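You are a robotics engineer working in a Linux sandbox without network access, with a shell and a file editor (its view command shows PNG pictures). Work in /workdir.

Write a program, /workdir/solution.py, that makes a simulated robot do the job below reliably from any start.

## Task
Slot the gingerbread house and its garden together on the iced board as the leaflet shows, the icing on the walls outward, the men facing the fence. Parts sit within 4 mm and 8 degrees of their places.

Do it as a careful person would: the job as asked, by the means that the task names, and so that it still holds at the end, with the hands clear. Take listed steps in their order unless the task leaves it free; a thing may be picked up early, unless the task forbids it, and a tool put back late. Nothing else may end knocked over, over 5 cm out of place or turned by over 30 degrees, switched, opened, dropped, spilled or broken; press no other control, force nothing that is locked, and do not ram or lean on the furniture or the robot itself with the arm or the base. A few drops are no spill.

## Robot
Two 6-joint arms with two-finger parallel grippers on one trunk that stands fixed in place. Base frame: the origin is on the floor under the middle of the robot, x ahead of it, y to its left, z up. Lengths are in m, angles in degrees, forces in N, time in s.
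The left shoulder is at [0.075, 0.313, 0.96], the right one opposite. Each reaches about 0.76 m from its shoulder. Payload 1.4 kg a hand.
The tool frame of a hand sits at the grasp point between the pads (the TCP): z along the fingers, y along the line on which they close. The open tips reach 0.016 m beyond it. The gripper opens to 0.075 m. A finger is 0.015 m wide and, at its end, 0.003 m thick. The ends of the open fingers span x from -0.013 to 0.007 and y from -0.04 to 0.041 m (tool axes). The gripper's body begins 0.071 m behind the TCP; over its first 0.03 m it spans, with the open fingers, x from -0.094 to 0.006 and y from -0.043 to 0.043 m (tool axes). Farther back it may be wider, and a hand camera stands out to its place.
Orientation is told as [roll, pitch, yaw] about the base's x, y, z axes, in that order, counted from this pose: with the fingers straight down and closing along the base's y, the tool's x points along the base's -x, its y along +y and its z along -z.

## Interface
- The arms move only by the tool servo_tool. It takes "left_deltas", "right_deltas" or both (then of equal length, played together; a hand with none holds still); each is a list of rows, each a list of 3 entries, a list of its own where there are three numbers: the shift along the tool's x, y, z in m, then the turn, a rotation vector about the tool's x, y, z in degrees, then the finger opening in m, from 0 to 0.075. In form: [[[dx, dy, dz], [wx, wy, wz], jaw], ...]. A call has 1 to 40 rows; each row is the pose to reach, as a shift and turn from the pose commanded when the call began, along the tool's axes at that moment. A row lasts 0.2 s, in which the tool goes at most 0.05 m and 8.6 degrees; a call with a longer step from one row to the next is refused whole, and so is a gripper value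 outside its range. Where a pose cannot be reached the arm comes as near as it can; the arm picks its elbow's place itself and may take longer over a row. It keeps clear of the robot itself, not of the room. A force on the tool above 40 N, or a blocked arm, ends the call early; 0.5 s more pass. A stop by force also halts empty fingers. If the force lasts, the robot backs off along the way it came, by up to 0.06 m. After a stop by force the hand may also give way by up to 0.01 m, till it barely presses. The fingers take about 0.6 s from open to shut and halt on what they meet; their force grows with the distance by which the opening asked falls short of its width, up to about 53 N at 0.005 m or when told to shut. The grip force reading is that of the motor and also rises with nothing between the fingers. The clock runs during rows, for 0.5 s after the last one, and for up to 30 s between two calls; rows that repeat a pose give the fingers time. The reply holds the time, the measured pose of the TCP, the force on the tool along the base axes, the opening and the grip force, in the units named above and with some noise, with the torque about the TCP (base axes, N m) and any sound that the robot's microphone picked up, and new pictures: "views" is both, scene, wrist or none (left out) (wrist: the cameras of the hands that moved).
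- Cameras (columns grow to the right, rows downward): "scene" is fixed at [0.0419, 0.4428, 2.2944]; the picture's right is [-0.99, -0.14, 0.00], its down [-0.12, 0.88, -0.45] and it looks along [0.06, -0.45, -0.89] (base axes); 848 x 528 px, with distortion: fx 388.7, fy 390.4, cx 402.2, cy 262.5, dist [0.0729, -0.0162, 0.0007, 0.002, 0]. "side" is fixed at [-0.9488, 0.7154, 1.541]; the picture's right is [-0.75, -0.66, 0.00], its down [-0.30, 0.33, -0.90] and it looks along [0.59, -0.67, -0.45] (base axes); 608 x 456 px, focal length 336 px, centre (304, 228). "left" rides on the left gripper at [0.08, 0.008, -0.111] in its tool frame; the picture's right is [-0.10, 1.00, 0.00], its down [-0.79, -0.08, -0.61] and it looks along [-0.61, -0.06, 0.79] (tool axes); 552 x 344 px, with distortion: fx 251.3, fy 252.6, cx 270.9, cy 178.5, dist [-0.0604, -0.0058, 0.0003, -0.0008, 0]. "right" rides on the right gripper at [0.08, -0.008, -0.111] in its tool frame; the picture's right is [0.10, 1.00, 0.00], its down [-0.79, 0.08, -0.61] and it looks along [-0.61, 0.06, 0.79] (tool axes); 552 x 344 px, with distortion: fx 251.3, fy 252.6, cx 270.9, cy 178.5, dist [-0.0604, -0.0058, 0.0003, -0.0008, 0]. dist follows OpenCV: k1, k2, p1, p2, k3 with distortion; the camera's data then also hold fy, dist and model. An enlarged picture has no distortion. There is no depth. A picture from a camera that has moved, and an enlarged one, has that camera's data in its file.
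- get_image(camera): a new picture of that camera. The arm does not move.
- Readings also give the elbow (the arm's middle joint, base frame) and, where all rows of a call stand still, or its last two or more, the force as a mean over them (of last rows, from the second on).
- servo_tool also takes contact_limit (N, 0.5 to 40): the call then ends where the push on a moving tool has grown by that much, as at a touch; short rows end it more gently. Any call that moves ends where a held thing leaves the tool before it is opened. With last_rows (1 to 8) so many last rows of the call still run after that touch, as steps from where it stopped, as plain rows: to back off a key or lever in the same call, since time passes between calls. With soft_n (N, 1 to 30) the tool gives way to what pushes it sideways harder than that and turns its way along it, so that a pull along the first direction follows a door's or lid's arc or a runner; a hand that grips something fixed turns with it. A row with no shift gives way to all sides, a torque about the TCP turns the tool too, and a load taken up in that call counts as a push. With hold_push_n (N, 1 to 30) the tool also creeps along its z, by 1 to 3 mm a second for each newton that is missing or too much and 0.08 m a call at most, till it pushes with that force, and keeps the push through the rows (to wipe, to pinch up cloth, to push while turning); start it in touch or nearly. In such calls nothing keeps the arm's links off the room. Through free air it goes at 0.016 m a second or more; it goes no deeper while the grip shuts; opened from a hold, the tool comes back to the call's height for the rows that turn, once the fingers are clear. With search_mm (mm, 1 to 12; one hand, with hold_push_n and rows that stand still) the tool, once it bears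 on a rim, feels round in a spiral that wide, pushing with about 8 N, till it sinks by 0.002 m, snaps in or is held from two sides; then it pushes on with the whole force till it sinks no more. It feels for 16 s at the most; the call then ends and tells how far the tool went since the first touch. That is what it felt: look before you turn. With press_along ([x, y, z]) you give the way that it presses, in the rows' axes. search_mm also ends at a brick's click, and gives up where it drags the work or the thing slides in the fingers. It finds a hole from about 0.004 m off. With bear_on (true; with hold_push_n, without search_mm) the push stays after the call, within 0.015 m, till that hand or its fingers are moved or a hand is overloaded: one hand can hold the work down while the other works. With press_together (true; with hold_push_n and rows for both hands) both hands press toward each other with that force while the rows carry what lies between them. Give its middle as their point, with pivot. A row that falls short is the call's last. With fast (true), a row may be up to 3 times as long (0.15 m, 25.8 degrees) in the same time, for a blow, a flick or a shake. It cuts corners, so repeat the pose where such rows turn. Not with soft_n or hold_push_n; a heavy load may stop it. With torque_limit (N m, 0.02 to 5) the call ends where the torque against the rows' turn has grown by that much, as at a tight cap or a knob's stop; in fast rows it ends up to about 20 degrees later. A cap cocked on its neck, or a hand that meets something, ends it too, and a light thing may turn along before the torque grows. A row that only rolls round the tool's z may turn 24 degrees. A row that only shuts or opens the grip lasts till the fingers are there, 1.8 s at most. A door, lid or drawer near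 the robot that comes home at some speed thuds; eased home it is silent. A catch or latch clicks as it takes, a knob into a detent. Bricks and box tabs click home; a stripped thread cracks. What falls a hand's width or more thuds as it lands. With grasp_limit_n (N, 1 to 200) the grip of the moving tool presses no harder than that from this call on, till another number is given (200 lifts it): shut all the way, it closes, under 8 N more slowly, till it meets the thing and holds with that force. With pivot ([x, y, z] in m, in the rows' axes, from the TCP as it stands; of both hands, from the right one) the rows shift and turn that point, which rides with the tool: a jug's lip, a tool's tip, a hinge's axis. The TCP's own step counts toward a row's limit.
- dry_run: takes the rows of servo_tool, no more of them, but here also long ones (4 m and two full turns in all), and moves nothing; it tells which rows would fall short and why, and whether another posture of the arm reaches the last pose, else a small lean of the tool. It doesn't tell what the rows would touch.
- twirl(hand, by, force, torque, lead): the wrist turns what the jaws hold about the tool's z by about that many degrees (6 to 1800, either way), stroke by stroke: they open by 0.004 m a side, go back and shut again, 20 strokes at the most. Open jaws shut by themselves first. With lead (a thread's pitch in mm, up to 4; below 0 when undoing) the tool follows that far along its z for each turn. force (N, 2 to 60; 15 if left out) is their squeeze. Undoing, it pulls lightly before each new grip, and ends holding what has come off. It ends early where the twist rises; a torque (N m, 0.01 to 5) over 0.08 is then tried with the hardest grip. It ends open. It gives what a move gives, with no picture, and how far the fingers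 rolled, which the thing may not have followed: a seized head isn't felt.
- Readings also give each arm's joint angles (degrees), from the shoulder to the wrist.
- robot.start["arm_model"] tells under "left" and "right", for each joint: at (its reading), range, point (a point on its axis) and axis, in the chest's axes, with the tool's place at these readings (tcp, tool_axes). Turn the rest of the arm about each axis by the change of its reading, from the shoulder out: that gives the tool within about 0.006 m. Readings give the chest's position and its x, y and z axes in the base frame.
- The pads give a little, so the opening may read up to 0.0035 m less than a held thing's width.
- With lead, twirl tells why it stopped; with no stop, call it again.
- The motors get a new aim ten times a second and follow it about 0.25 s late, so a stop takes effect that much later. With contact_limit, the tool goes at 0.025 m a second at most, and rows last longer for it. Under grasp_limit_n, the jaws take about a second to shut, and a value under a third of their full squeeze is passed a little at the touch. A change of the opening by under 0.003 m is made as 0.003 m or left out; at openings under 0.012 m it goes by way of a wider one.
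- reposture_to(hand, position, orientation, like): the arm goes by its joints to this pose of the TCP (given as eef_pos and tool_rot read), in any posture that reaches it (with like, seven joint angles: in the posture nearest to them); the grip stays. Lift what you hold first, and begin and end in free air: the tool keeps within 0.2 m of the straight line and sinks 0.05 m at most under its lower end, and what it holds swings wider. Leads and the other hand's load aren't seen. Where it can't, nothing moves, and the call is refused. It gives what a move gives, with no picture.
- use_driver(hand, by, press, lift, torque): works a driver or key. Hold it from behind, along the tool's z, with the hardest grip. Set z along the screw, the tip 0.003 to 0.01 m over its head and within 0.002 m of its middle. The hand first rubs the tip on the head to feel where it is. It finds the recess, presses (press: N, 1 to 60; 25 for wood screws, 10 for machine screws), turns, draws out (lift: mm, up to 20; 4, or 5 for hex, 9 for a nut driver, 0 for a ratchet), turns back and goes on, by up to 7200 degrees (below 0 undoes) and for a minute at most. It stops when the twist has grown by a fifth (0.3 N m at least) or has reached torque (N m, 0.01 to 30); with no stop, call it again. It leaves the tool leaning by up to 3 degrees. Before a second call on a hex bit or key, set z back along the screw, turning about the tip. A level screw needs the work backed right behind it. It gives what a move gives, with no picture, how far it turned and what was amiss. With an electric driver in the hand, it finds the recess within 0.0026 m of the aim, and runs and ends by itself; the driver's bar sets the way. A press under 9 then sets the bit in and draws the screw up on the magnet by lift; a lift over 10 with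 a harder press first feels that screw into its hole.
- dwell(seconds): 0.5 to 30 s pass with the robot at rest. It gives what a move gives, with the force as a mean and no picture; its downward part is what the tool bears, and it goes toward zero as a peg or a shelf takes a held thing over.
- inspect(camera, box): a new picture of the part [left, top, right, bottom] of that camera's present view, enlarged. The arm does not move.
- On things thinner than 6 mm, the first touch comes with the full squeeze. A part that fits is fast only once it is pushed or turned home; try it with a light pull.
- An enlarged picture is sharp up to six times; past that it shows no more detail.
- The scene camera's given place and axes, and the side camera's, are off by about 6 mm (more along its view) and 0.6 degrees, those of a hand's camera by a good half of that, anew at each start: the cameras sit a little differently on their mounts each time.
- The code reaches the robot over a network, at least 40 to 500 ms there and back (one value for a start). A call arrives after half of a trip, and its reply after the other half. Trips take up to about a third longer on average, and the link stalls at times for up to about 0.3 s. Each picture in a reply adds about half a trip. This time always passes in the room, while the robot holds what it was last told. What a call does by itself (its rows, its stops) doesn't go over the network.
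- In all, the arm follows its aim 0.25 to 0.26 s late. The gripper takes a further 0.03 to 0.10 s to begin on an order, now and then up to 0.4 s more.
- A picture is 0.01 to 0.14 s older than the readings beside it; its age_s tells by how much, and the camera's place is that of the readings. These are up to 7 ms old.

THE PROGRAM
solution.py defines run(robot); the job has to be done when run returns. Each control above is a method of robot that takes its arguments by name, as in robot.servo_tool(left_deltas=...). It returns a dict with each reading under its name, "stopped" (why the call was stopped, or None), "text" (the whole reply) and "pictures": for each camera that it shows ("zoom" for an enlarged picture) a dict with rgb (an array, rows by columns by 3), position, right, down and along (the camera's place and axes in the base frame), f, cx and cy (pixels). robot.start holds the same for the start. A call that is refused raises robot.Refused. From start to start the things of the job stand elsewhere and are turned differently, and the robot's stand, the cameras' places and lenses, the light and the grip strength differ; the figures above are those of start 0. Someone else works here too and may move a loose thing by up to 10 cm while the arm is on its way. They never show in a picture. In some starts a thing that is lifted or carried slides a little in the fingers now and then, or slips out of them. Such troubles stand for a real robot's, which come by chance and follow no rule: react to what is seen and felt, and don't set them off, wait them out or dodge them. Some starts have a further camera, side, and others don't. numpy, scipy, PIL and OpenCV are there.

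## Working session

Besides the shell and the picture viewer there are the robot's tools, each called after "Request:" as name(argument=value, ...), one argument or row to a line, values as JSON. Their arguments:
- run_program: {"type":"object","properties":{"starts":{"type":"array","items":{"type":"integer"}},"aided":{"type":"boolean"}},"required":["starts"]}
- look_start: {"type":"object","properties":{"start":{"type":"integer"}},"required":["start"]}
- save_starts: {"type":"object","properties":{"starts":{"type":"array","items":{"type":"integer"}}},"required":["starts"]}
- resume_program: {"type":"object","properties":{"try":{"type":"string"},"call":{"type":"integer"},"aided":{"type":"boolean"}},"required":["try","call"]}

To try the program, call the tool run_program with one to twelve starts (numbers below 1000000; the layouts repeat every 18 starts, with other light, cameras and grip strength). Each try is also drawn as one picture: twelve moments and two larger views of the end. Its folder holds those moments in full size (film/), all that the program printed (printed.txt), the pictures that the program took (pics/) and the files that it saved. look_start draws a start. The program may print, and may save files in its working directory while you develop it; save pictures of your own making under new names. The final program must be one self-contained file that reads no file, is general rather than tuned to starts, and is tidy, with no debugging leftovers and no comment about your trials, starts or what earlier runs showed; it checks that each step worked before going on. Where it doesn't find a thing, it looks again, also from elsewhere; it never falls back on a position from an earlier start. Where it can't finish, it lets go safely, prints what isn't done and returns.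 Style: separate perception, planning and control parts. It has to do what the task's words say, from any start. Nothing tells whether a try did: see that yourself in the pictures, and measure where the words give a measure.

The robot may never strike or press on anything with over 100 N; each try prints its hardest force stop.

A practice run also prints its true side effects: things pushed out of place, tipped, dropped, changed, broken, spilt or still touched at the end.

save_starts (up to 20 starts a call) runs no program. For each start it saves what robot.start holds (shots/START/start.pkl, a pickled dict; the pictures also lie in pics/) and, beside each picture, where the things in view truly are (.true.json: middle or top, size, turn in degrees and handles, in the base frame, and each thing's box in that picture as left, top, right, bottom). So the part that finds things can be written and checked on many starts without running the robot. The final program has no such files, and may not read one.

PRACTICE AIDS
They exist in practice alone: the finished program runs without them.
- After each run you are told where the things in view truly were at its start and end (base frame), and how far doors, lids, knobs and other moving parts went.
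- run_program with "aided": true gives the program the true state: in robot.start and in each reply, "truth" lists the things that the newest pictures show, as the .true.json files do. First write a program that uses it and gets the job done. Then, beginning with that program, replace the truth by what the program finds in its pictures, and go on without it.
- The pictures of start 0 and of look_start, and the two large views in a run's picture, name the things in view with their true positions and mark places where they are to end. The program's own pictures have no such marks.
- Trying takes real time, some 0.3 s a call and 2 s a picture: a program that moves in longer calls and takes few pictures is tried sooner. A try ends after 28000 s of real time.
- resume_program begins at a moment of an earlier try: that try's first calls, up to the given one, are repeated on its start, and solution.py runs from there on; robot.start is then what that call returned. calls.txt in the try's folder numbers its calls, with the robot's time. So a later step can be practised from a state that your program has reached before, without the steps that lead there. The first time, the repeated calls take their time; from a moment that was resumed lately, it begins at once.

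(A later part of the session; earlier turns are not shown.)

```bash
cd /workdir && sed -n 1,149p src/b_kit.py
```

```text
# ======================================================================================
# The kit: shapes of its parts, and their places in the racks and on the board (mm)
# ======================================================================================
# A biscuit's frame: origin in the middle of its foot, x along it, z up, icing toward -y.
# The board's frame: origin in the middle of its top, x along it, the fence toward -y.
# A rack's frame: origin on its top under the gable, axes as those of the biscuits in it.

WHITE, WOOD, GINGER, RED, GREEN, CANDY, STRIPE, BLACK = range(8)
THICK = 7.0
SLOT = 8.0
SLOT_DEPTH = 12.0
ROOF_PITCH = 40 * DEG
APEX = 125.0


def mirrored(half):
    return [*half, *((-x, y) for x, y in half[::-1] if x != 0)]


def rectangle(x, y, width, depth):
    return [(x + a * width / 2, y + b * depth / 2) for a, b in ((-1, -1), (1, -1), (1, 1), (-1, 1))]


def arc(x, y, radius, first=0, last=345, count=24):
    return [(x + radius * np.cos(a), y + radius * np.sin(a)) for a in np.linspace(first, last, count) * DEG]


def biscuit(half, holes=(), colour=GINGER):
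    return Shape(Prism(mirrored(half), holes, "y", -THICK / 2, THICK / 2, colour))


def on_slope(down, out):
    """The point of a gable's outline that lies so far down from its apex and so far out from its slope."""
    cos, sin = np.cos(ROOF_PITCH), np.sin(ROOF_PITCH)
    return down * cos + out * sin, APEX - down * sin + out * cos


def gable(holes):
    peg = [on_slope(*p) for p in ((30.5, 0), (30.5, 7), (28, 10), (21, 10), (18.5, 7), (18.5, 0))]
    return biscuit([(55, 0), (56, 2), (56, 78), (44.2, 87.9), (44.2, 48), (35.8, 48), (35.8, 84), (34.5, 96),
                    *peg, (0, APEX)], holes)


def rack_shape(side, slots):
    holes = [arc(side * x, y, 6.7) if length is None else rectangle(side * x, y, length, SLOT)
             for x, y, length in slots]
    return Shape(Prism(rectangle(side * 45, -110, 240, 280), holes, "z", -17, 0, WOOD))


DOOR_GABLE = gable([mirrored([(12, 12), *arc(0, 47, 12, 0, 90, 4)[:-1], (0, 59)])])
WINDOW_GABLE = gable([])
WALL = biscuit([(30.6, 0), (31.8, 4), (31.8, 36), (40.2, 36), (40.2, 4), (41.4, 0), (52, 0), (52, 72)])
DOOR = biscuit([(11.5, 0), (12.5, 2), *arc(0, 44.5, 12.5, 0, 90, 5)[:-1], (0, 57)], colour=RED)
SHORT_TREE = biscuit([(13, 0), (14, 2), (14, 20), (28, 20), (17.8, 42.6), (22.8, 42.6), (12, 68), (5.4, 68),
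                      (4.2, 64), (4.2, 44)], colour=GREEN)
TALL_TREE = biscuit([(4.2, 32), (4.2, 4), (5.4, 0), (14, 0), (14, 8), (28, 8), (17.8, 30.6), (22.8, 30.6),
                     (12.5, 54.6), (17, 54.6), (0, 86)], colour=GREEN)
MAN = biscuit([(15, 0), (16, 2), (16, 15), (15, 16), (9.2, 42), *arc(18.5, 48.2, 6.2, -90, 90, 5), (5.5, 54.4),
               *arc(0, 66, 11.8, -50, 90, 7)[:-1], (0, 77.8)], [[(-3, 15), (3, 15), (0, 27)]])
FENCE = biscuit([(37, 0), (38, 2), (38, 36), (28.5, 46), (19, 36), (9.5, 46), (0, 36)])
POST = Shape(Prism(arc(0, 0, 6), [], "z", 0, 60, CANDY))
RIDGE_STICK = Shape(Prism(arc(0, 0, 6), [], "x", -50, 50, CANDY))
# A roof's frame: origin in the middle of its underside, x toward the eave, y along the ridge.
ROOF_HOLE, KNOB = -20.0, -5.0
ROOF = Shape(Prism(rectangle(0, 0, 86, 112), [rectangle(ROOF_HOLE, y, 14.3, 9.2) for y in (-36, 36)], "z", 0, THICK,
                   GINGER),
             Prism(arc(KNOB, 0, 10), [], "z", THICK, 20, RED), Prism(arc(KNOB, 0, 8), [], "z", 20, 23, RED))

BOARD_SLOTS = [(0, 76, 113.4, SLOT), (0, 4, 113.4, SLOT), (19, -17, SLOT, 26.2), (-108, 35, 29.2, SLOT),
               (108, 20, 33.2, SLOT), (-70, -45, 33.2, SLOT), (-88, -90, 77.4, SLOT), (88, -90, 77.4, SLOT)]
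BOARD = Shape(Prism([p for x, y, a in ((128, 98, 0), (-128, 98, 90), (-128, -98, 180), (128, -98, 270))
                     for p in arc(x, y, 12, a, a + 90, 4)],
                    [rectangle(*slot) for slot in BOARD_SLOTS] + [arc(x, -90, 6.7) for x in (-28, 28)],
                    "z", -SLOT_DEPTH, 0, WHITE))
RACK_SLOTS = [(0, 0, 114), (0, -60, 106), (115, -60, 33.2), (-15, -115, 78), (135, -115, None), (115, 0, 29.5)]
RACKS = {"left": rack_shape(1, RACK_SLOTS + [(70, -115, 26.5)]), "right": rack_shape(-1, RACK_SLOTS)}
# The room that the fingers leave to the rails of the ridge stick's cradle, on the right rack.
CRADLE = Shape(Prism(rectangle(-115, -195, 21, 56), [], "z", -17, 7, WOOD), spacing=10)


# Where the fingers can pinch a slab to slide it: x, y, the width between them, and how high their tips are.
BOARD_HANDLES = [(0, 40, 64, -9), (-40, 40, 64, -9), (40, 40, 64, -9), (-70, -67.5, 37, -9), (-70, -102, 16, -9),
                 (70, -102, 16, -9)]
RACK_HANDLES = [(5, -115, THICK, 8), (30, -30, 52, -9), (5, -87.5, 47, -9)]


class Slab(Body):
    """The board or a rack: it lies loose on the table, its top `height` above it."""

    def __init__(self, name, shape, height, handles):
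        super().__init__(name, shape)
        self.height, self.handles = height * MM, np.array(handles) * MM
        self.found, self.lay_at = False, None

    def outside(self, points, poses=None):
        """How far points are outside its outline, seen from above: where it lies, or at each of some poses."""
        local = apply(np.linalg.inv(self.world if poses is None else poses), points)[..., :2]
        return np.maximum(self.shape.box[0, :2] - local, local - self.shape.box[1, :2]).max(-1)


class Slant:
    """A way into an opening: one corner of the foot goes first, set back from its place, and is then slid up to
    one side of the opening after another. Each slide is given by its heading, the corner's distance from the
    part's middle that way, the setback, and the angle by which the part leans that way."""

    def __init__(self, *slides):
        heading, reach, setback, lean = np.array(slides, float).reshape(-1, 4).T[..., None]
        self.ways = np.c_[np.cos(heading * DEG), np.sin(heading * DEG), 0 * heading]
        self.corner, self.setbacks = (self.ways * reach * MM).sum(0), self.ways * setback * MM
        self.turn = (np.cross(UP, self.ways) * lean * DEG).sum(0)


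def corners_first(foot):
    """The four slants of a small biscuit with a foot of this half width."""
    tip = np.arctan(1.75 / foot) / DEG + 1
    return [Slant((across, THICK / 2, 3.5, 8), (along, foot, 2.5, tip)) for across in (90, 270) for along in (0, 180)]


EDGES_FIRST = [Slant((across, THICK / 2, 3.5, 8)) for across in (90, 270)]


class Pinch:
    """A way to hold a part (mm, degrees).

    spots: where (x, z) the fingers may take it; width and squeeze: what is then between them, and with what force.
    side: the roll and pitch from the part's z to the line along which the hand comes. headings, tilt: its turns
    about that line, and its greatest lean. spares: by how much more the fingers open, best first. They keep `room`
    from other things; below 0 they may graze what the part lies on. slip: how the part may shift in them.
    tips: if given, their very ends take the spot, and reach so far past it; they feel `dip` farther for the floor.
    """

    def __init__(self, shape, spots, width=THICK, squeeze=18, side=(0, 0), headings=(0, 180), tilt=55,
                 spares=(24, 16, 9), room=1, slip=((5, 0.7, 5), (1, 6, 1.5)), tips=None, dip=0):
        self.width, self.squeeze, self.room, self.dip = width * MM, squeeze, room * MM, dip * MM
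        self.openings, self.slip, self.thin = np.add(width, spares) * MM, spread(*slip), width == THICK
        frame, grips, costs = pose(roll=side[0] * DEG, pitch=side[1] * DEG), [], []
        self.way = frame[:3, 2]
        for x, z in spots:
            for heading in headings:
                for lean in range(-tilt, tilt + 1, 5):
                    spot = placed(x, 0, z) @ frame
                    grip = pose(yaw=heading * DEG) @ pose(pitch=lean * DEG) @ FINGERS_DOWN
                    if tips is not None:
                        grip, fingers = grip @ pose(z=-0.011), gripper_points(self.openings[-1])
                        grip[2, 3] -= apply(grip, fingers)[:, 2].min() + tips * MM
                        if shape.distance(apply(spot @ grip, fingers)).min() < 0:
                            continue
```

```bash
cd /workdir && grep -n "def " src/e_planning.py && sed -n '/def choose_slant/,/def choose_showing/p' src/e_planning.py | head -60; cat exp/posts.py; cat exp.sh
```

```text
22:def best_first(scores, work_out):
33:def farther(way, by):
37:def sway(points):
45:    def __init__(self, world):
50:    def room(self, points, skip=(), more=()):
65:    def ease(self, poses, points, skip, least=0.0):
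69:    def _clear(self, T, opening, lift, skip, least):
74:    def _reach(arm, poses, lift):
78:    def free_arms(self, first):
83:    def _placing(self, arm, part, grips, goals, least):
91:    def choose_goal(self, arm, part, grip, goals, leeway=0):
100:        def work_out(number):
106:    def can_place(self, arm, part, goals):
112:    def widest(self, part, pinch, T, least):
118:    def choose_grip(self, arm, part, pinch, sequel, costs=0):
128:        def work_out(number):
134:    def placing_grip(self, arm, part, goals, leeway=0):
139:    def direct_grip(self, part, goals):
144:    def any_grip(self, part, goals=None):
146:        def sequel(arm, pinch, grip):
157:    def _between_hands(A, first, B, second, axes=np.eye(3)):
165:    def _takings(self, part, given, goals):
184:    def _meeting(self, part, given, taken):
202:        def work_out(number):
211:    def choose_meeting(self, giver, goals):
217:        def leads_on(meeting):
227:    def choose_layover(self, arm, goals):
243:    def choose_spot(self, arm):
254:        def work_out(number):
262:    def _tilted_poses(self, count):
269:    def choose_slant(self, seating, attempt):
274:        def worth(slant):
285:    def working_place(self, slab, slack):
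302:    def choose_clearing(self, part):
317:    def stages(slab, way):
328:    def in_the_way(self, slab, stages):
338:    def choose_handle(self, slab, stages):
366:    def choose_showing(self, arm):
374:    def choose_view(self, arm, lens, points, distance, along=UP, used=(), avoid=(), backdrop=None):
391:        def shown(targets):
408:    def apart(self, arm, joints):
410:        def spine(side, joints):
418:    def hand_points(arm):
425:    def route(self, arm, goal):
434:        def by_way_of(shifts):
459:    def _rows(arm, corners):
    def choose_slant(self, seating, attempt):
        """The slant at which a held part best enters its opening; at a later attempt the next best that will do."""
        arm, part = seating.arm, seating.part
        hand, skip = self.hand_points(arm), [part, seating.slab, *part.rests_on]

        def worth(slant):
            poses = np.array([seating.slanted(slant, part.kind.entry + up, 1.25) for up in (0, 0.012)])
            margin, room = arm.margin(arm.solve(poses)).min(), self.ease(poses, hand, skip)
            seen = np.abs(slant.ways @ arm.held[0, :3]).max(initial=0)
            return min(margin, 10) + min(2 * room / MM, 10) + 4 * seen if margin > 2 and room > 0 else margin - 30
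        options = ranked((worth(slant), slant) for slant in part.kind.slants[::-1])
        usable = [slant for value, slant in options if value > options[0][0] - 8]
        return usable[attempt % len(usable)]

    # ---- sliding the board and the racks ----

    def working_place(self, slab, slack):
        """The way to a place at which the arms reach all of a slab, or None if it lies within `slack` of that."""
        world, (x, y, z), yaw = self.world, slab.world[:3, 3], yaw_of(slab.world)
        if slab is not world.board:
            hand = next(hand for hand in SIDES if world.racks[hand] is slab)
            aside = np.clip(RACK_Y[hand], *(slab.lay_at[1, 3] + np.array([-1, 1]) * RACK_LEEWAY))
            inward, outward = max(x - RACK_X, 0), max(SIDES[hand] * (aside - y), 0)
            return [pose(x - inward, y + SIDES[hand] * outward, z, yaw)] if max(inward, outward) > slack else None
        racks = list(world.racks.values())
        middles = np.linspace(*(rack.world[:3, 3] for rack in racks), 200)
        middles[:, 0], middles[:, 2] = max(BOARD_X, world.front + 0.01), z
        free = np.min([rack.shape.distance(apply(inverse(rack.world), middles)) for rack in racks], axis=0)
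        middle = middles[np.argmax(np.minimum(free, 0.178) - 0.05 * np.abs(middles[:, 1] - BOARD_Y))]
        if np.abs([x - middle[0] - 0.005, y - middle[1], 0.3 * wrap(yaw - BOARD_YAW)]).max() < slack:
            return None
        return [pose(*middle, turn) for turn in (yaw, BOARD_YAW)]

    def choose_clearing(self, part):
        """A slab that lies hard by a part on the table, and the way to slide it off a little: (slab, way), or None."""
        world, points, options = self.world, apply(part.world, part.shape.sparse), []
        for slab in world.slabs if part.parent is None else ():
            others = np.vstack([apply(each.world, each.shape.points) for each in world.slabs if each is not slab])
            for shift in np.array(arc(0, 0, 0.025)):
                poses = np.array([slab.world, pose(*shift) @ slab.world])
                before, after = slab.outside(points, poses).clip(max=0.025)
                free, off = slab.outside(others, poses).min(1), (poses[1] - slab.lay_at)[:2, 3]
                stays = slab is world.board or np.hypot(max(off[0], 0), off[1]) < RACK_LEEWAY
                if stays and free[1] > min(free[0], 0.012) and after.min() > before.min() + 0.008:
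                    options.append(((after - before).mean(), slab, poses[1:]))
        return highest(options)[1:] if options else None

    @staticmethod
    def stages(slab, way):
        """Poses of a slab, a short step apart, from where it lies through the poses of a way."""
        poses = [slab.world]
        for goal in way:
            start = poses[-1]
            shift, turn = goal[:3, 3] - start[:3, 3], wrap(yaw_of(goal) - yaw_of(start))
            count = 1 + int(max(np.linalg.norm(shift) / 0.015, abs(turn) / (8 * DEG)))
            poses += [pose(*(start[:3, 3] + shift * k / count), yaw_of(start) + turn * k / count)
                      for k in range(1, count + 1)]
        return np.array(poses)

    def in_the_way(self, slab, stages):
import sys,glob,re
for r in sys.argv[1:]:
  for f in sorted(glob.glob(f'runs/{r}_start*/log.txt')):
    cur=None
    for l in open(f):
        w=l.split()
        m=re.search(r'> carry (left|right) post board',l)
        if m: cur=[f.split('/')[1][:3]+'/'+f.split('start')[1].split('/')[0],m.group(1)[0]]; hs=[]; al=[]
        if cur is None: continue
        if ' align ' in l:
            m=re.search(r'align (\S+) (\S+) .* (True|False) (\S+) hold \[(.*?)\]',l)
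            if m and not al: al.append('%s[%s]'%(m.group(4),m.group(5)))
        if len(w)>1 and w[1]=='push': hs.append([float(x) for x in re.search(r'\[(.*?)\]',l).group(1).split()])
        if re.search(r'^\s*\d+\s+carry (left|right) post',l):
            print(*cur,*al,'n',len(hs),'first',hs[0][:3] if hs else '', 'h',' '.join('%.0f'%h[2] for h in hs[1:]) if len(hs)>8 else '%.1f'%hs[-1][2] if hs else ''); cur=None
#!/bin/bash
# usage: exp.sh [file.py]  -> solution.py = src/[a-y] + tracing + file (may redefine main(B))
cat src/[a-y]_*.py exp/snap.py exp/trace.py $1 > solution.py
```

```bash
cd /workdir && python exp/posts.py 033 034 036 037 038 | cut -c1-200
```

```text
033/108 l 0.66[0.8 -0.0 -1.2 -0.1 0.1 -0.0] n 6 first [-0.9, -1.9, 9.9] h -1.1
033/108 r 0.63[-0.9 0.2 -1.0 -0.1 0.3 0.0] n 6 first [0.9, 0.3, 11.7] h 1.8
033/109 l 0.77[-0.3 -0.3 -0.3 0.1 0.1 -0.0] n 6 first [-1.3, -0.8, 11.0] h 1.2
033/109 r 0.81[-1.3 0.2 -1.9 -0.3 0.8 0.0] n 7 first [-0.2, 0.1, 12.3] h 1.8
033/114 l 0.49[-0.2 -0.0 -0.3 -0.0 0.0 -0.0] n 5 first [-0.7, -0.8, 10.4] h 0.8
033/114 r 0.75[-0.1 0.1 -0.8 -0.1 0.2 0.0] n 7 first [-2.9, -0.2, 20.3] h 1.0
033/116 l 0.83[-0.7 0.1 -0.4 -0.1 -0.5 -0.0] n 6 first [1.6, 2.5, 20.0] h 1.9
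033/116 r 0.89[-0.9 -0.1 -0.4 0.2 0.4 -0.0] n 5 first [1.3, -0.5, 9.2] h -0.4
033/117 l 0.73[-0.2 -0.2 -1.3 0.3 0.4 0.0] n 6 first [-0.3, -1.7, 10.1] h 0.5
033/117 r 0.91[-0.7 0.1 -0.0 -0.0 -0.1 -0.0] n 7 first [0.2, -0.0, 10.4] h 1.6
033/118 l 0.85[-0.9 0.2 -0.3 -0.4 -0.0 0.1] n 6 first [0.2, -0.3, 10.2] h 0.3
033/118 r 0.76[2.3 -0.1 0.2 0.0 0.0 0.0] n 6 first [-2.2, -0.1, 19.7] h -0.3
033/120 l 0.61[-0.7 0.1 1.2 -0.1 0.4 0.0] n 5 first [-0.9, -0.3, 9.5] h -0.5
033/120 r 0.75[-1.8 0.0 -1.3 -0.0 0.7 -0.0] n 21 first [-3.4, 0.9, 19.6] h 13 13 13 12 12 11 11 12 13 13 12 12 11 11 11 10 10 6 5 0
033/121 l 0.64[-1.2 0.0 0.5 -0.1 -0.2 0.0] n 13 first [-3.9, -2.1, 12.4] h 13 13 11 11 10 10 10 10 10 5 4 -1
033/121 r 0.71[0.1 0.2 -2.0 -0.2 0.5 0.0] n 6 first [0.3, 0.4, 10.6] h 0.7
033/123 l 0.70[-0.3 -0.1 0.2 -0.0 0.2 0.0] n 7 first [2.1, 2.4, 20.4] h -0.1
033/123 r 0.76[-0.7 0.1 -1.0 -0.1 0.7 -0.0] n 20 first [-1.1, 0.5, 13.4] h 14 13 12 12 11 10 13 13 13 12 12 11 10 11 11 10 6 4 1
033/4 l 0.71[0.4 -0.1 0.9 -0.0 0.3 -0.0] n 6 first [-2.0, -1.0, 9.1] h -0.3
033/4 r 0.83[-1.2 0.2 -0.9 -0.1 0.1 0.0] n 7 first [0.7, 0.5, 11.5] h 1.0
034/200 l 0.74[-0.8 -0.0 -0.2 -0.2 -0.2 -0.0] n 5 first [-0.0, -0.7, 10.0] h 2.0
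034/200 r 0.69[0.0 0.3 -1.1 -0.3 -0.4 0.0] n 6 first [-2.4, 0.1, 20.2] h 0.0
034/201 l 0.60[-0.2 -0.2 -0.5 0.1 -0.7 0.0] n 8 first [3.4, 2.8, 20.8] h -0.8
034/201 r 0.73[0.6 0.2 -1.7 -0.2 -0.4 -0.0] n 5 first [0.7, -0.6, 9.9] h 1.0
034/202 l 0.70[0.4 -0.1 -0.1 0.1 -0.5 0.1] n 14 first [2.2, 2.0, 19.8] h 12 13 12 11 11 11 10 10 10 8 5 3 -1
034/202 r 0.75[-1.0 0.2 -0.8 -0.3 0.3 -0.0] n 5 first [0.0, 0.0, 11.0] h 1.4
034/203 l 0.71[-0.4 -0.0 -0.8 -0.0 0.2 -0.0] n 5 first [-0.0, -0.6, 9.9] h 0.7
034/203 r 0.75[-0.7 0.2 -1.1 -0.2 -0.2 0.1] n 6 first [0.1, 0.6, 10.6] h -0.0
034/204 l 0.79[-0.5 -0.0 -0.4 -0.1 0.9 -0.0] n 6 first [-1.0, -1.4, 10.0] h -0.9
034/204 r 0.75[-0.9 0.3 -1.1 -0.3 0.4 -0.0] n 7 first [0.8, 0.0, 10.6] h -0.7
034/205 l 0.56[-0.6 -0.1 -0.4 -0.0 0.3 0.0] n 7 first [0.1, 0.1, 11.2] h 0.9
034/205 r 0.91[-0.5 -0.0 -1.2 0.1 0.4 0.0] n 7 first [1.0, -0.2, 10.2] h -1.2
034/206 l 0.73[-1.2 -0.1 -0.6 0.1 0.4 -0.0] n 6 first [0.4, -0.5, 9.6] h -0.9
034/206 r 0.86[-0.6 0.0 -0.1 0.0 0.8 0.0] n 6 first [-0.1, -0.7, 9.7] h -1.3
034/209 l 0.73[-1.5 0.1 -0.0 -0.2 1.0 0.1] n 6 first [-0.9, 0.1, 11.1] h 0.1
034/209 r 0.85[-0.6 0.1 -1.5 -0.1 0.9 -0.0] n 7 first [-0.9, 0.4, 11.1] h 0.0
034/211 l 0.75[-1.6 -0.1 0.5 0.1 -0.1 -0.1] n 7 first [-0.9, 0.5, 11.3] h -0.1
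034/211 r 0.71[-0.2 0.0 -0.8 0.0 0.1 -0.0] n 6 first [0.2, -0.6, 10.1] h 0.6
034/212 l 0.70[-0.7 0.2 -0.9 -0.3 0.6 -0.0] n 6 first [-1.1, 0.8, 10.9] h 0.1
034/212 r 0.84[-0.4 0.3 -0.7 -0.4 -0.2 0.0] n 7 first [-0.0, 0.3, 10.9] h 0.7
034/214 l 0.53[-0.5 -0.1 -1.0 0.0 0.7 0.0] n 6 first [-0.8, -1.0, 10.8] h 0.1
034/214 r 0.75[-1.5 0.2 -1.5 -0.3 0.0 -0.0] n 6 first [-0.5, 0.0, 11.2] h 1.4
034/215 l 0.60[-0.6 -0.1 0.3 0.2 -0.9 -0.0] n 8 first [1.5, 3.0, 20.5] h -1.5
034/215 r 0.77[-0.6 0.1 -1.2 -0.3 0.1 -0.1] n 6 first [-1.2, 0.2, 10.5] h -0.3
036/316 l 0.77[-0.6 0.1 -1.3 -0.2 1.0 0.0] n 6 first [-1.8, -1.3, 10.6] h -0.4
036/316 r 0.72[0.4 0.3 -2.0 -0.3 1.4 0.0] n 7 first [-2.9, -0.7, 19.0] h 1.5
036/318 l 0.69[-0.6 0.0 -0.4 -0.1 0.2 0.1] n 33 first [2.5, 5.7, 26.7] h 24 23 20 13 13 13 11 11 11 10 13 13 13 11 11 10 10 12 13 12 11 10 10 10 13 13 12 9 9 6 6 0
036/318 r 0.80[-1.3 0.4 -1.4 -0.6 0.6 -0.0] n 21 first [-3.6, 0.6, 20.1] h 14 14 14 12 12 11 11 14 14 14 12 12 11 11 11 11 11 8 6 2
036/326 l 0.78[0.8 -0.1 -0.7 -0.0 0.1 0.0] n 6 first [-1.0, -0.4, 9.8] h -0.4
036/326 r 0.53[-0.7 0.1 -1.2 -0.3 -0.2 0.0] n 8 first [-2.9, 0.2, 20.7] h 1.4
036/340 l 0.65[-0.4 -0.0 -1.3 0.1 0.8 -0.0] n 6 first [0.3, -0.8, 10.1] h -0.0
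036/340 r 0.72[-0.7 0.3 -0.7 -0.4 -0.8 -0.0] n 6 first [0.0, -0.1, 10.9] h 1.0
037/316 l 0.76[-0.6 0.1 -0.2 -0.3 -0.2 0.1] n 6 first [-0.4, -1.1, 9.2] h -1.2
037/316 r 0.84[-1.1 0.0 -0.3 0.0 -0.4 -0.1] n 6 first [-0.2, -0.3, 10.1] h -0.7
037/318 l 0.81[-1.0 0.1 0.1 -0.2 0.7 -0.0] n 8 first [0.9, 2.4, 21.2] h 1.4
037/318 r 0.77[0.5 0.4 -1.2 -0.5 0.0 -0.1] n 20 first [-1.0, -0.3, 13.3] h 13 13 12 12 11 10 13 13 13 12 11 11 10 10 10 10 8 4 -1
037/326 l 0.74[-0.1 0.1 -0.5 -0.3 -0.0 0.0] n 6 first [-0.9, -0.1, 9.7] h -0.9
037/326 r 0.62[0.2 0.3 -1.2 -0.3 -0.1 -0.0] n 8 first [-2.7, 0.2, 20.2] h 1.8
037/340 l 0.64[-0.0 -0.3 0.1 0.3 0.5 0.0] n 7 first [2.6, 2.0, 20.0] h 1.2
037/340 r 0.63[-0.2 0.1 6.9 -0.0 0.4 -0.0] n 6 first [1.6, 0.1, 10.7] h 0.9
037/400 l 0.64[-1.7 0.1 -0.3 -0.2 0.2 0.0] n 15 first [2.7, 2.2, 22.4] h 12 12 12 11 10 10 10 10 10 10 7 6 4 -2
037/400 r 0.81[-1.3 0.3 -0.6 -0.3 0.3 -0.0] n 5 first [-0.6, 0.1, 10.8] h 0.6
037/405 l 0.79[0.5 0.0 -0.3 -0.2 -0.3 0.0] n 14 first [0.8, 1.3, 12.3] h 12 12 10 10 9 9 10 9 9 6 6 3 -1
037/405 r 0.75[-1.5 -0.0 -1.3 0.0 0.2 -0.1] n 6 first [0.2, -0.3, 10.1] h 0.9
037/407 l 0.49[-0.1 0.0 0.3 -0.2 0.2 -0.0] n 6 first [-1.7, -1.0, 10.8] h -0.9
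037/407 r 0.76[-1.0 0.3 -1.1 -0.4 0.2 -0.0] n 7 first [-3.0, 0.3, 19.0] h 1.4
037/410 l 0.81[-0.7 -0.1 -0.2 0.1 0.4 0.1] n 5 first [-1.2, -0.1, 10.4] h 1.7
037/410 r 0.69[-0.6 0.1 -0.8 -0.1 0.3 -0.0] n 6 first [0.1, 0.5, 11.1] h 1.2
037/416 l 0.73[-0.1 -0.1 0.1 0.0 0.7 0.0] n 11 first [0.2, 0.9, 12.2] h 12 12 10 10 10 9 9 7 6 0
037/416 r 0.78[0.5 0.2 6.7 -0.3 2.1 0.1] n 5 first [0.8, -0.3, 9.8] h 1.9
037/430 l 0.73[-0.4 0.1 -0.4 -0.2 0.4 -0.0] n 6 first [-0.6, -0.5, 9.4] h -0.8
037/430 r 0.80[-0.6 0.3 -0.7 -0.3 0.2 0.1] n 7 first [1.0, 0.4, 11.6] h 0.8
038/504 l 0.79[-0.8 -0.1 -1.6 0.2 -0.1 0.0] n 6 first [-0.4, -0.3, 10.8] h 1.9
038/504 r 0.67[0.4 0.2 -1.1 -0.2 -0.7 0.0] n 7 first [-0.5, 0.2, 12.2] h 1.6
038/505 l 0.65[-0.7 0.1 -1.1 -0.1 0.3 0.0] n 6 first [-0.7, -0.4, 11.1] h 0.2
038/505 r 0.78[1.5 -0.0 -1.0 -0.1 0.1 -0.0] n 5 first [0.4, 0.1, 11.3] h 1.7
038/506 l 0.61[0.1 -0.1 -1.0 0.1 0.1 0.0] n 6 first [0.7, -1.2, 10.4] h 2.0
038/506 r 0.76[-2.2 0.1 -0.3 -0.1 0.2 -0.0] n 6 first [-0.3, 0.4, 10.7] h 0.4
038/507 l 0.71[-1.2 0.1 -0.8 -0.3 0.2 0.0] n 5 first [-0.4, -0.9, 10.6] h 1.5
038/507 r 0.81[-1.2 0.2 -1.8 -0.3 0.7 -0.0] n 7 first [-2.4, -0.3, 19.7] h 1.5
038/509 l 0.65[-0.9 0.2 -0.6 -0.3 -0.3 0.0] n 8 first [2.7, 2.4, 20.2] h -0.8
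038/509 r 0.78[-1.3 0.2 -1.8 -0.3 0.5 -0.0] n 7 first [-1.9, -0.1, 19.6] h 0.9
038/510 l 0.46[0.1 -0.1 0.5 -0.1 -0.1 -0.0] n 6 first [-2.2, -1.0, 9.5] h -0.0
038/510 r 0.74[-1.5 -0.0 -0.5 0.1 1.3 -0.0] n 5 first [-1.2, -0.3, 10.4] h 0.9
038/511 l 0.72[-1.1 -0.0 -0.4 -0.2 -0.6 -0.0] n 7 first [-0.2, -0.8, 10.7] h -1.1
038/511 r 0.84[-0.5 -0.0 -0.9 0.0 0.0 -0.1] n 6 first [1.0, -0.1, 10.2] h 1.4
038/512 l 0.66[0.4 0.0 -0.6 -0.0 -0.0 0.0] n 5 first [-1.2, -1.1, 9.9] h 0.2
038/512 r 0.87[-1.6 -0.1 -0.3 0.1 0.7 -0.0] n 7 first [-0.0, 0.2, 10.4] h -0.6
038/515 l 0.72[-0.1 0.1 0.3 -0.2 -0.1 -0.0] n 5 first [-0.7, -1.1, 9.3] h 0.7
038/515 r 0.82[-1.4 0.0 -1.0 -0.0 0.6 0.1] n 6 first [-0.4, 0.1, 10.9] h 0.9
038/517 l 0.62[-1.1 0.0 0.8 -0.2 -0.9 -0.0] n 6 first [-0.8, -0.1, 9.7] h -0.8
038/517 r 0.81[0.2 0.0 -1.0 0.0 -0.0 0.1] n 8 first [2.5, -0.6, 19.0] h -0.5
038/520 l 0.75[-0.2 0.0 0.1 -0.0 -0.1 0.0] n 6 first [0.4, 0.0, 10.9] h 0.8
038/520 r 0.84[-0.9 0.1 -1.7 -0.1 0.3 -0.0] n 6 first [0.6, 0.2, 11.5] h 0.8
038/521 l 0.47[-0.9 -0.0 -0.5 -0.0 0.6 -0.0] n 7 first [-0.3, -0.1, 11.0] h -0.3
038/521 r 0.73[-1.3 0.2 -0.2 -0.4 0.7 -0.0] n 4 first [1.2, 0.1, 9.3] h 1.7
```

```bash
cd /workdir && cat exp/trace.py; cat exp/snap.py; ls exp
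```

```text
# ---------- development tracing (not part of the final file) ----------
import time, traceback, pickle, os
np.set_printoptions(precision=1, suppress=True, linewidth=200)
LOG = open('log.txt', 'w', buffering=1); DEV = dict(t=0, n=0, B=None, goal=None, calls=0, depth=0)
_print = print
def log(*a): _print('%5.0f' % DEV['t'], ' ' * DEV['depth'], *a, file=LOG)
def mmdeg(s): return '[%s]' % ' '.join('%.1f' % v for v in np.r_[s[:3] / MM, s[3:] / DEG])
def overlay(pic, contours, name, k=2):
    im = cv2.resize(np.clip(pic.rgb, 0, 255).astype('u1'), None, fx=k, fy=k, interpolation=cv2.INTER_CUBIC)
    for c in contours:
        if c.picture is pic and len(c.points):
            for p, m, s, cr in zip(c.pixels(), c.misfit(), c.strength, c.crease):
                col = ((0, 200, 255) if cr else (0, 255, 0)) if s > 0.1 and abs(m) < 1.3 else (255, 0, 255)
                cv2.circle(im, (int((p[0] * k - .5) * 16), int((p[1] * k - .5) * 16)), 16, col, -1, cv2.LINE_AA, 4)
    cv2.imwrite('o_%s.jpg' % name, im[:, :, ::-1], [1, 85])
def traced(cls, name, after=None, before=None):
    f = getattr(cls, name)
    def g(self, *a, **k):
        names = ' '.join(x.name for x in a if hasattr(x, 'name'))
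        if before: log('>', name, names); before(self, *a)
        t = time.process_time(); DEV['depth'] += 1
        try: r = f(self, *a, **k)
        finally: DEV['depth'] -= 1
        if after:
            s = after(self, r, *a)
            if s is not None: log(name, names, s, '(%.1fs)' % (time.process_time() - t) if time.process_time() - t > .6 else '')
        return r
    setattr(cls, name, g)
_fit_init = Fit.__init__
def fit_init(self, pictures, *a, **k): _fit_init(self, pictures, *a, **k); DEV['fit'] = self; self.pictures = pictures; self.pic_list = pictures
Fit.__init__ = fit_init
_enl = Eyes.enlarged
def enlarged(self, arm, points): DEV['zoom'] = _enl(self, arm, points); return DEV['zoom']
Eyes.enlarged = enlarged
def shot(arm, tag, extra=()):
    DEV['n'] += 1; B = DEV['B']; scene = B.world.scene(); z = DEV.get('zoom')
    for pic, end in ((B.eyes.latest[arm], ''), (z, '_z')):
        if pic is None or pic.camera is not arm.camera: continue
        cs = [Contour(pic, b, scene) for b in scene if b.shape is not GRIPPER]
        for c in cs: c.match(3)
        overlay(pic, cs, '%03d_%s%s' % (DEV['n'], tag, end))
        if end: DEV['zoom'] = None
    return '#%d' % DEV['n']
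def err(arm):
    if arm.load is None or DEV['goal'] is None: return None
    return mmdeg(gap(DEV['slab'].world @ DEV['goal'], arm.load.world))
def slabs(s): return '%.3f %.3f %.1f' % (*s.world[:2, 3], yaw_of(s.world) / DEG)
_read = Arm.read
import re
def read(self, reply):
    if reply is not DEV.get('reply') and 'text' in reply:
        odd = [l for l in reply['text'].splitlines() if not re.match(r'(time_s|left_|right_|chest|picture|(left|right) joints allow|$)', l)]
        if odd and DEV['B']: log('TEXT', odd)
    _read(self, reply); DEV['t'] = reply['time_s']; DEV['calls'] += 1; DEV['reply'] = reply
Arm.read = read
traced(Eyes, '_fit_slab', lambda s, r, *a: DEV.setdefault('q', []).append('%.2f' % r.score))
traced(Eyes, '_fit_lying', lambda s, r, *a: DEV.setdefault('q', []).append('%.2f' % r[0]))
_best = best_of
def best_of(fits):
    f = _best(fits); DEV['best'] = f.score if f else 0; return f
def quals(): return ','.join(DEV.pop('q', []))
traced(Eyes, 'track', lambda s, r, arm, slab: '%s %s %s res %s' % (r, quals(), slabs(slab), mmdeg(to_step(arm.residual))) + ('' if r else shot(arm, 'track')))
traced(Eyes, 'find', lambda s, r, arm, slab, *a: '%s %s %s %s %s' % (r, quals(), slabs(slab), arm.offsets / DEG, shot(arm, 'find')))
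traced(Eyes, 'find_loose', lambda s, r, arm, part, *a: '%s %s %s z%.3f %s' % (r, quals(), slabs(part), part.world[2, 3], shot(arm, 'loose')))
traced(Eyes, 'refit_loose', lambda s, r, arm, part, *a: '%s %s mid %s yaw %.0f up %s %s' % (r, quals(), part.middle / MM, yaw_of(part.world) / DEG, part.world[2, :3] * 100, shot(arm, 'refit')))
traced(Eyes, '_turned_round', lambda s, r, *a: '%s' % r)
traced(Eyes, 'refit_held', lambda s, r, arm, part: '%.2f res %s %s' % (DEV['best'], mmdeg(to_step(arm.residual)), shot(arm, 'held')))
traced(Eyes, 'refit_seated', lambda s, r, arm, part: '%s %.2f %s %s' % (r, DEV['fit'].score, mmdeg(gap(part.seat, part.local)), '' if r else shot(arm, 'refit')))
traced(Eyes, 'examine', lambda s, r, arm, part: '%.2f %s %s %s' % (r, mmdeg(np.r_[part.misplacement()]), 'sits' if part.sits() else 'OFF', shot(arm, 'exam')))
traced(Eyes, 'align', lambda s, r, arm, w, part, *a: '%s %.2f hold %s %s %s %s' % (r, DEV['fit'].quality(part) if part in DEV['fit'].tallies else -1, mmdeg(to_step(arm.hold.local)), ' '.join(mmdeg(gap(p.seat, p.local)) for p in part.rests_on if p.fitted), shot(arm, 'align'), shot(w, 'watch') if w else ''))
traced(Seating, 'set_straight', lambda s, r, *a: mmdeg(gap(s.tool(s.height()), s.arm.tool.world)))
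traced(Builder, 'advance', lambda s, r, p: 'checked' if p.checked else 'open', lambda s, *a: None)
traced(Builder, 'straighten', lambda s, r, *a: 'done', lambda s, p: DEV.update(goal=p.seat, slab=p.parent))
traced(Seating, 'sweep', lambda s, r, *a: s.offset() / MM, lambda s, *a: None)
traced(Seating, 'lies_home', lambda s, r: '%s %s' % (r, err(s.arm)))
traced(Seating, 'enter', lambda s, r: '%s corner %s aim %s' % (s.height() < 0.01, s.offset() / MM, s.aim[:2] / MM))
traced(Arm, 'push', lambda s, r, *a: err(s))
traced(Arm, 'line', lambda s, r, *a: err(s))
traced(Arm, 'shut', lambda s, r, *a: '%.1f' % (s.opening / MM))
traced(Arm, 'set_jaw', lambda s, r, *a: '%.1f' % (s.opening / MM))
def pname(k, p): return 'std' if p is k.pinch else ('edge%d' if p.dip else 'face%d') % k.pinches.index(p)
def gname(part, r): return r and '%s %s score %.1f lean %.0f open %.0f' % (r.arm.name, pname(part.kind, r.pinch), r.score, np.arccos(min(1, -r.pose[:3, 2] @ r.pinch.way)) / DEG, r.opening / MM)
traced(Builder, 'grasp', None, lambda s, part, r, *a: log('  grip', gname(part, r), a))
traced(Planner, 'choose_meeting', lambda s, r, g, *a: gname(g.load, r[1]))
traced(Builder, 'hand_over', lambda s, r, *a: 'done', lambda s, *a: None)
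traced(Builder, 'review', lambda s, r: [p.name for p in s.world.pending()], lambda s: None)
traced(Builder, 'find', lambda s, r, *a: 'done', lambda s, *a: None)
traced(Planner, 'choose_view', lambda s, r, *a: '')
traced(Seating, 'work_home', lambda s, r: r, lambda s: None)
traced(Builder, 'bring_over', lambda s, r, st: DEV.update(goal=st.goal, slab=st.slab))
traced(Builder, 'let_go', lambda s, r, *a: DEV.update(goal=None))
traced(Builder, 'recover', lambda s, r: DEV.update(goal=None))
traced(Builder, 'carry', lambda s, r, *a: 'done', lambda s, *a: None)
traced(Builder, 'slide', lambda s, r, slab, way: slabs(slab), lambda s, slab, way: log('  from', slabs(slab), 'to', way[-1][:2, 3] * 1e3))
traced(Planner, 'choose_handle', lambda s, r, *a: '%s %s lean %.0f n %d' % (r.arm.name, r.pose[:3, 3] * 1e3, np.arcsin(r.pose[2, 0]) / DEG, r.count))
def print(*a): _print(*a); log('PRINT', *a)
SN = open('snaps.pkl', 'wb')
class Counted:
    def __init__(s, r): s.r, s.n, s.start, s.Refused = r, 0, r.start, r.Refused
    def __getattr__(s, name):
        def f(**k):
            s.n += 1; r = getattr(s.r, name)(**k)
            if name in ('get_image', 'inspect'): DEV['pic'] = s.n; snap('pic', call=s.n, cam=k['camera'], zoom=name == 'inspect')
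            return r
        return f
def snap(tag, **k): pickle.dump(dict(tag=tag, t=DEV['t'], n=DEV['n'], at=DEV['B'].eyes.robot.n, s=snap_take(DEV['B']), **k), SN); SN.flush()
traced(Builder, 'grasp', None, lambda s, part, *a: snap('pick', part=part.name))
def run(robot):
    robot = Counted(robot); B = DEV['B'] = Builder(robot); t0 = time.time()
    try: main(B)
    except Exception: log(traceback.format_exc()); print(traceback.format_exc().splitlines()[-1])
    print('t %.0f calls %d real %.0f cpu %.0f' % (DEV['t'], DEV['calls'], time.time() - t0, time.process_time()), 'fitted:', ''.join('0?1'[int(p.fitted) + int(p.fitted and p not in B.world.pending())] for p in B.world.parts))
def main(B):
    undone = B.build(); B.tidy_up(); print('undone', [p.name for p in undone])
JL = []
_follow = Arm.follow
def follow(self, path, free=False):
    m0 = self.motors.copy(); j0 = self.joints.copy(); _follow(self, path, free)
    JL.append(dict(t=DEV['t'], h=self.name, m0=m0, m=self.motors.copy(), c=self.told[self].copy(), free=free, want=path[-1] - j0, miss=self.joints - path[-1], n=len(path), load=self.load is not None, lag=self.friction.extra.copy()))
    if len(JL) % 20 == 0: pickle.dump(JL, open('joints.pkl', 'wb'))
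Arm.follow = follow
traced(Seating, 'allow_for_slide', lambda s, r: '%s %s' % (r, mmdeg(to_step(s.arm.hold.local))))
# ---------- development snapshots ----------
def snap_objects(B):
    W = B.world; A = list(B.arms.values())
    return [W, W.estimator, *W.slabs, *W.parts, *A, *(x for a in A for x in (a.tool, a.camera, a.hold))]
SNAP_KEYS = 'front back unseen state covariance local parent found checked lost_at seat lay_at offsets residual play lag motors command jaw squeeze load way_out opening hand'.split()
def snap_take(B):
    O = snap_objects(B); ids = {id(o): i for i, o in enumerate(O)}
    enc = lambda v: ('ref', ids[id(v)]) if id(v) in ids else ('arr', v.tolist()) if isinstance(v, np.ndarray) else ('val', v if v is None or isinstance(v, (str, bool)) else float(v))
    return dict(o=[{k: enc(v) for k, v in vars(o).items() if k in SNAP_KEYS} for o in O], bal=[b.tolist() for b in B.eyes.balance.values()])
def snap_put(B, s):
    O = snap_objects(B)
    for o, d in zip(O, s['o']):
        for k, (t, v) in d.items(): k == 'fitted' or setattr(o, k, O[v] if t == 'ref' else np.array(v) if t == 'arr' else v)
    for a, b in zip(B.arms.values(), s['bal']): B.eyes.balance[a] = np.array(b)
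chk.py
clear.py
dents.py
drop.py
e1.py
e2.py
e3.py
e4.py
e5.py
e6.py
e7.py
e8.py
exam.py
feas2.py
fr.py
fric.py
fric2.py
ins.py
keep.py
knob.py
miss.py
off.py
posts.py
rect.py
ridge.py
roofs.py
seg.sh
sim.py
simdrop.py
simlean.py
simstick.py
snap.py
stub.py
trace.py
xs.py
yaws.py
```

```bash
cd /workdir && for r in 036_start318 033_start123; do echo == $r; awk '/> carry (left|right) post board/{p=1} p{print} /^ *[0-9]+ +advance (left|right) post/{p=0}' runs/$r/log.txt | grep -v -E 'track|choose_view|set_jaw' | cut -c1-130; done | head -150
```

```text
== 036_start318
 1307   > carry left post board
 1307    > grasp left post
 1307     > grasp left post
 1307       grip left std score 15.2 lean 0 open 36 ()
 1315      refit_seated left left post True 0.74 [-0.0 0.1 -0.0 -0.1 -0.5 0.0]  
 1329      shut  11.0 
 1338     align left right left post board True 0.69 hold [-0.6 0.0 -0.4 -0.1 0.2 0.1]  #96 #97 (1.0s)
 1350     align left left post board True 0.56 hold [-0.6 -0.1 -0.4 -0.0 0.1 0.1]  #98  
 1350    > work_home 
 1352     line  [1.6 5.3 27.5 10.4 -10.0 0.3] 
 1354     push  [2.5 5.7 26.7 10.5 -10.2 0.0] 
 1355     push  [1.0 -0.3 23.6 9.2 -9.8 0.1] 
 1356     push  [2.6 5.4 23.1 10.3 -10.1 0.0] 
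 1358     push  [1.4 0.5 20.3 9.4 -9.8 0.1] 
 1362      push  [0.8 5.5 12.7 0.9 -0.4 -0.1] 
 1362     enter  False corner [ 0.8  5.6 12.6] aim [0. 0.] 
 1364     push  [0.9 5.9 12.6 0.9 -0.1 0.3] 
 1365     push  [1.5 6.1 12.7 0.9 -0.3 -0.2] 
 1367     push  [2.3 5.3 11.3 0.7 -0.4 -0.1] 
 1369     push  [2.4 5.1 10.9 0.7 -0.4 -0.1] 
 1371     push  [2.5 5.0 10.6 0.7 -0.4 0.1] 
 1372     push  [2.8 4.9 10.2 0.6 -0.5 -0.0] 
 1374     line  [1.9 6.8 21.2 10.2 -9.9 0.2] 
 1376     line  [3.5 7.3 20.9 10.3 -10.3 -0.1] 
 1377     line  [1.9 6.4 20.2 10.3 -9.9 0.0] 
 1381      push  [-0.1 6.5 12.9 1.0 -0.1 -0.1] 
 1381     enter  False corner [-0.1  6.5 12.9] aim [0.  1.5] 
 1383     push  [-0.1 4.0 13.0 0.5 -0.1 0.2] 
 1384     push  [0.2 4.1 12.9 0.5 -0.1 0.1] 
 1386     push  [1.5 3.9 11.4 0.4 -0.4 -0.0] 
 1388     push  [1.5 3.7 10.7 0.4 -0.4 -0.1] 
 1390     push  [1.4 3.5 10.2 0.3 -0.3 -0.1] 
 1392     push  [1.7 3.7 10.0 0.3 -0.3 -0.0] 
 1394     line  [1.0 5.1 22.3 10.2 -9.9 0.2] 
 1395     line  [2.9 4.5 21.7 10.4 -10.2 -0.0] 
 1396     line  [2.8 2.5 20.5 10.2 -10.2 0.2] 
 1401      push  [-0.3 1.8 12.5 0.9 -0.2 -0.1] 
 1401     enter  False corner [-0.3  1.8 12.4] aim [ 0.  -1.5] 
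 1402     push  [0.3 1.9 12.6 0.7 -0.2 0.2] 
 1404     push  [1.2 2.1 12.4 0.6 -0.4 -0.1] 
 1405     push  [2.1 1.3 10.9 0.4 -0.5 -0.1] 
 1407     push  [2.2 1.2 10.2 0.4 -0.5 -0.1] 
 1409     push  [2.3 0.9 9.8 0.2 -0.5 -0.1] 
 1411     push  [2.3 0.9 9.5 0.2 -0.5 -0.0] 
 1411    work_home  False 
 1417    align left right left post board True 0.87 hold [-0.1 -0.1 -0.3 0.0 -3.0 0.1]  #99 #100 (0.9s)
 1417    lies_home  False [5.2 6.2 14.2 2.4 -3.5 0.2] 
 1417    > work_home 
 1421     line  [1.3 3.6 21.1 9.9 -9.9 0.3] 
 1422     line  [2.4 4.1 19.6 10.1 -10.1 -0.1] 
 1426      push  [0.2 1.7 12.8 0.4 -0.3 -0.1] 
 1426     enter  False corner [ 0.2  1.7 12.8] aim [0. 0.] 
 1428     push  [0.7 2.6 12.7 0.5 -0.3 0.2] 
 1429     push  [1.1 2.1 12.4 0.5 -0.3 0.0] 
 1431     push  [2.0 1.6 9.4 0.3 -0.5 -0.1] 
 1433     push  [2.3 1.5 8.7 0.2 -0.5 -0.1] 
 1435     push  [2.1 1.5 6.3 0.1 -0.5 -0.1] 
 1437     push  [2.4 1.6 5.6 0.0 -0.5 -0.1] 
 1438     push  [2.4 1.6 0.4 0.0 -0.5 -0.1] 
 1438    work_home  True 
 1440      line  [0.6 2.9 2.8 0.3 -0.2 0.0] 
 1442      line  [0.2 2.5 2.9 0.5 -0.2 0.0] 
 1443      line  [0.4 2.1 2.8 0.4 -0.2 -0.0] 
 1443     set_straight  [-1.7 1.5 -0.1 -0.3 -0.4 -0.0] 
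 1448   carry left post board done (3.9s)
 1448   examine right left post 0.95 [0.3 0.5 0.3 -0.8 0.2 -0.0] sits #101 
 1448  advance left post checked (4.7s)
 1448   > carry right post board
 1448    > grasp right post
 1448     > grasp right post
 1448       grip right std score 15.6 lean 0 open 36 ()
 1458      refit_seated right right post True 0.69 [0.0 0.0 -0.1 -0.3 0.4 -0.0]  
 1472      shut  11.0 
 1482     align right left right post board True 0.80 hold [-1.3 0.4 -1.4 -0.6 0.6 -0.0]  #102 #103 (0.9s)
 1495     align right right post board True 0.53 hold [-1.3 0.3 -1.3 -0.5 0.6 -0.0]  #104  
 1495    > work_home 
 1497     line  [-3.5 -0.4 22.8 -0.1 14.2 -0.1] 
 1498     push  [-3.6 0.6 20.1 0.1 14.2 -0.1] 
 1502      push  [-0.9 -0.1 13.7 0.0 0.2 0.0] 
 1502     enter  False corner [-0.9 -0.1 13.7] aim [0. 0.] 
 1504     push  [-0.8 -0.2 13.7 0.0 0.2 -0.1] 
 1505     push  [-0.9 -0.1 13.7 0.0 0.2 -0.1] 
 1507     push  [-1.8 -0.8 12.3 -0.2 0.4 -0.0] 
 1509     push  [-2.0 -1.1 11.8 -0.2 0.5 -0.0] 
 1511     push  [-2.5 -1.3 11.3 -0.3 0.6 0.0] 
 1513     push  [-2.8 -1.4 10.7 -0.3 0.6 0.1] 
 1515     line  [-2.0 1.7 18.0 0.1 13.8 0.0] 
 1519      push  [-0.5 0.1 13.6 -0.3 0.3 0.0] 
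 1519     enter  False corner [-0.5  0.1 13.5] aim [0.  1.5] 
 1520     push  [-0.5 0.1 13.7 -0.3 0.2 -0.1] 
 1522     push  [-0.5 0.1 13.7 -0.3 0.2 -0.1] 
 1524     push  [-1.4 -1.0 12.2 -0.5 0.5 -0.1] 
 1526     push  [-1.9 -1.0 11.5 -0.5 0.5 -0.0] 
 1527     push  [-1.9 -1.0 11.2 -0.5 0.5 -0.0] 
 1529     push  [-2.3 -1.1 10.9 -0.6 0.6 -0.0] 
 1531     line  [-2.9 -0.8 18.7 0.2 13.8 0.1] 
 1535      push  [1.6 -0.2 11.0 0.3 -0.2 0.0] 
 1535     enter  False corner [ 1.6 -0.2 11. ] aim [ 0.  -1.5] 
 1537     push  [1.3 -0.6 10.6 0.2 -0.2 -0.1] 
 1538     push  [1.1 -0.8 10.6 0.2 -0.2 -0.0] 
 1540     push  [0.4 -2.1 7.9 0.0 0.0 -0.1] 
 1542     push  [-0.3 -1.5 6.5 0.0 0.1 -0.0] 
 1544     push  [0.2 -2.2 1.9 -0.1 -0.0 -0.0] 
 1544    work_home  True 
 1545      line  [1.6 -0.2 3.7 -0.2 -0.5 -0.1] 
 1546      line  [1.6 -0.2 3.6 -0.2 -0.5 -0.0] 
 1548      line  [1.6 -0.2 3.6 -0.2 -0.5 -0.0] 
 1548     set_straight  [1.1 0.8 -0.0 -0.3 0.4 0.0] 
 1552   carry right post board done (2.8s)
 1558   examine right right post 0.92 [0.7 0.4 0.2 -0.5 1.5 -0.0] sits #105 
 1558  advance right post checked (3.9s)
== 033_start123
 1288   > carry left post board
 1288    > grasp left post
 1288     > grasp left post
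 1288       grip left std score 15.4 lean 0 open 36 ()
 1297      refit_seated left left post True 0.72 [-0.0 -0.0 -0.0 -0.1 -0.4 0.0]  
 1311      shut  10.9 
 1321     align left right left post board True 0.70 hold [-0.3 -0.1 0.2 -0.0 0.2 0.0]  #107 #108 (0.9s)
 1331     align left left post board True 0.63 hold [-0.3 -0.2 0.2 0.1 0.2 -0.0]  #109  
 1331    > work_home 
 1333     line  [1.5 1.4 23.1 10.0 -10.0 -0.0] 
 1335     push  [2.1 2.4 20.4 10.1 -10.0 0.1] 
 1339      push  [0.3 -0.3 11.0 0.3 -0.4 -0.0] 
 1339     enter  False corner [ 0.3 -0.3 10.9] aim [0. 0.] 
 1340     push  [0.4 0.9 10.2 0.3 -0.3 -0.0] 
 1341     push  [0.9 0.6 10.1 0.3 -0.4 -0.0] 
 1343     push  [1.4 -0.7 5.9 -0.1 -0.5 0.1] 
 1345     push  [1.5 -0.8 3.9 -0.1 -0.5 0.0] 
 1346     push  [1.6 -0.8 -0.1 -0.1 -0.5 0.0] 
 1346    work_home  True 
 1348      line  [0.4 -0.0 1.3 -0.2 -0.1 0.1] 
 1348     set_straight  [-0.4 -0.3 0.0 0.2 -0.0 -0.1] 
 1352   carry left post board done (2.3s)
 1357   examine left left post 0.95 [-0.2 -0.5 0.3 0.7 -0.5 -0.0] sits #110 
 1357  advance left post checked (3.2s)
 1357   > carry right post board
 1357    > grasp right post
 1357     > grasp right post
 1357       grip right std score 15.4 lean 0 open 36 ()
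 1366      refit_seated right right post True 0.56 [0.0 0.0 -0.1 -0.2 0.8 0.0]  
 1379      shut  10.9 
 1389     align right left right post board True 0.76 hold [-0.7 0.1 -1.0 -0.1 0.7 -0.0]  #111 #112 (0.8s)
 1400     align right right post board True 0.54 hold [-0.7 0.0 -1.0 -0.0 0.7 -0.0]  #113  
 1400    > work_home 
 1402     line  [-2.1 0.3 22.3 -0.1 13.9 -0.1] 
 1403     line  [-2.2 -0.5 17.7 -0.1 13.9 -0.2] 
 1407      push  [-1.1 0.5 13.4 0.4 0.5 0.2] 
 1407     enter  False corner [-1.1  0.5 13.3] aim [0. 0.] 
```

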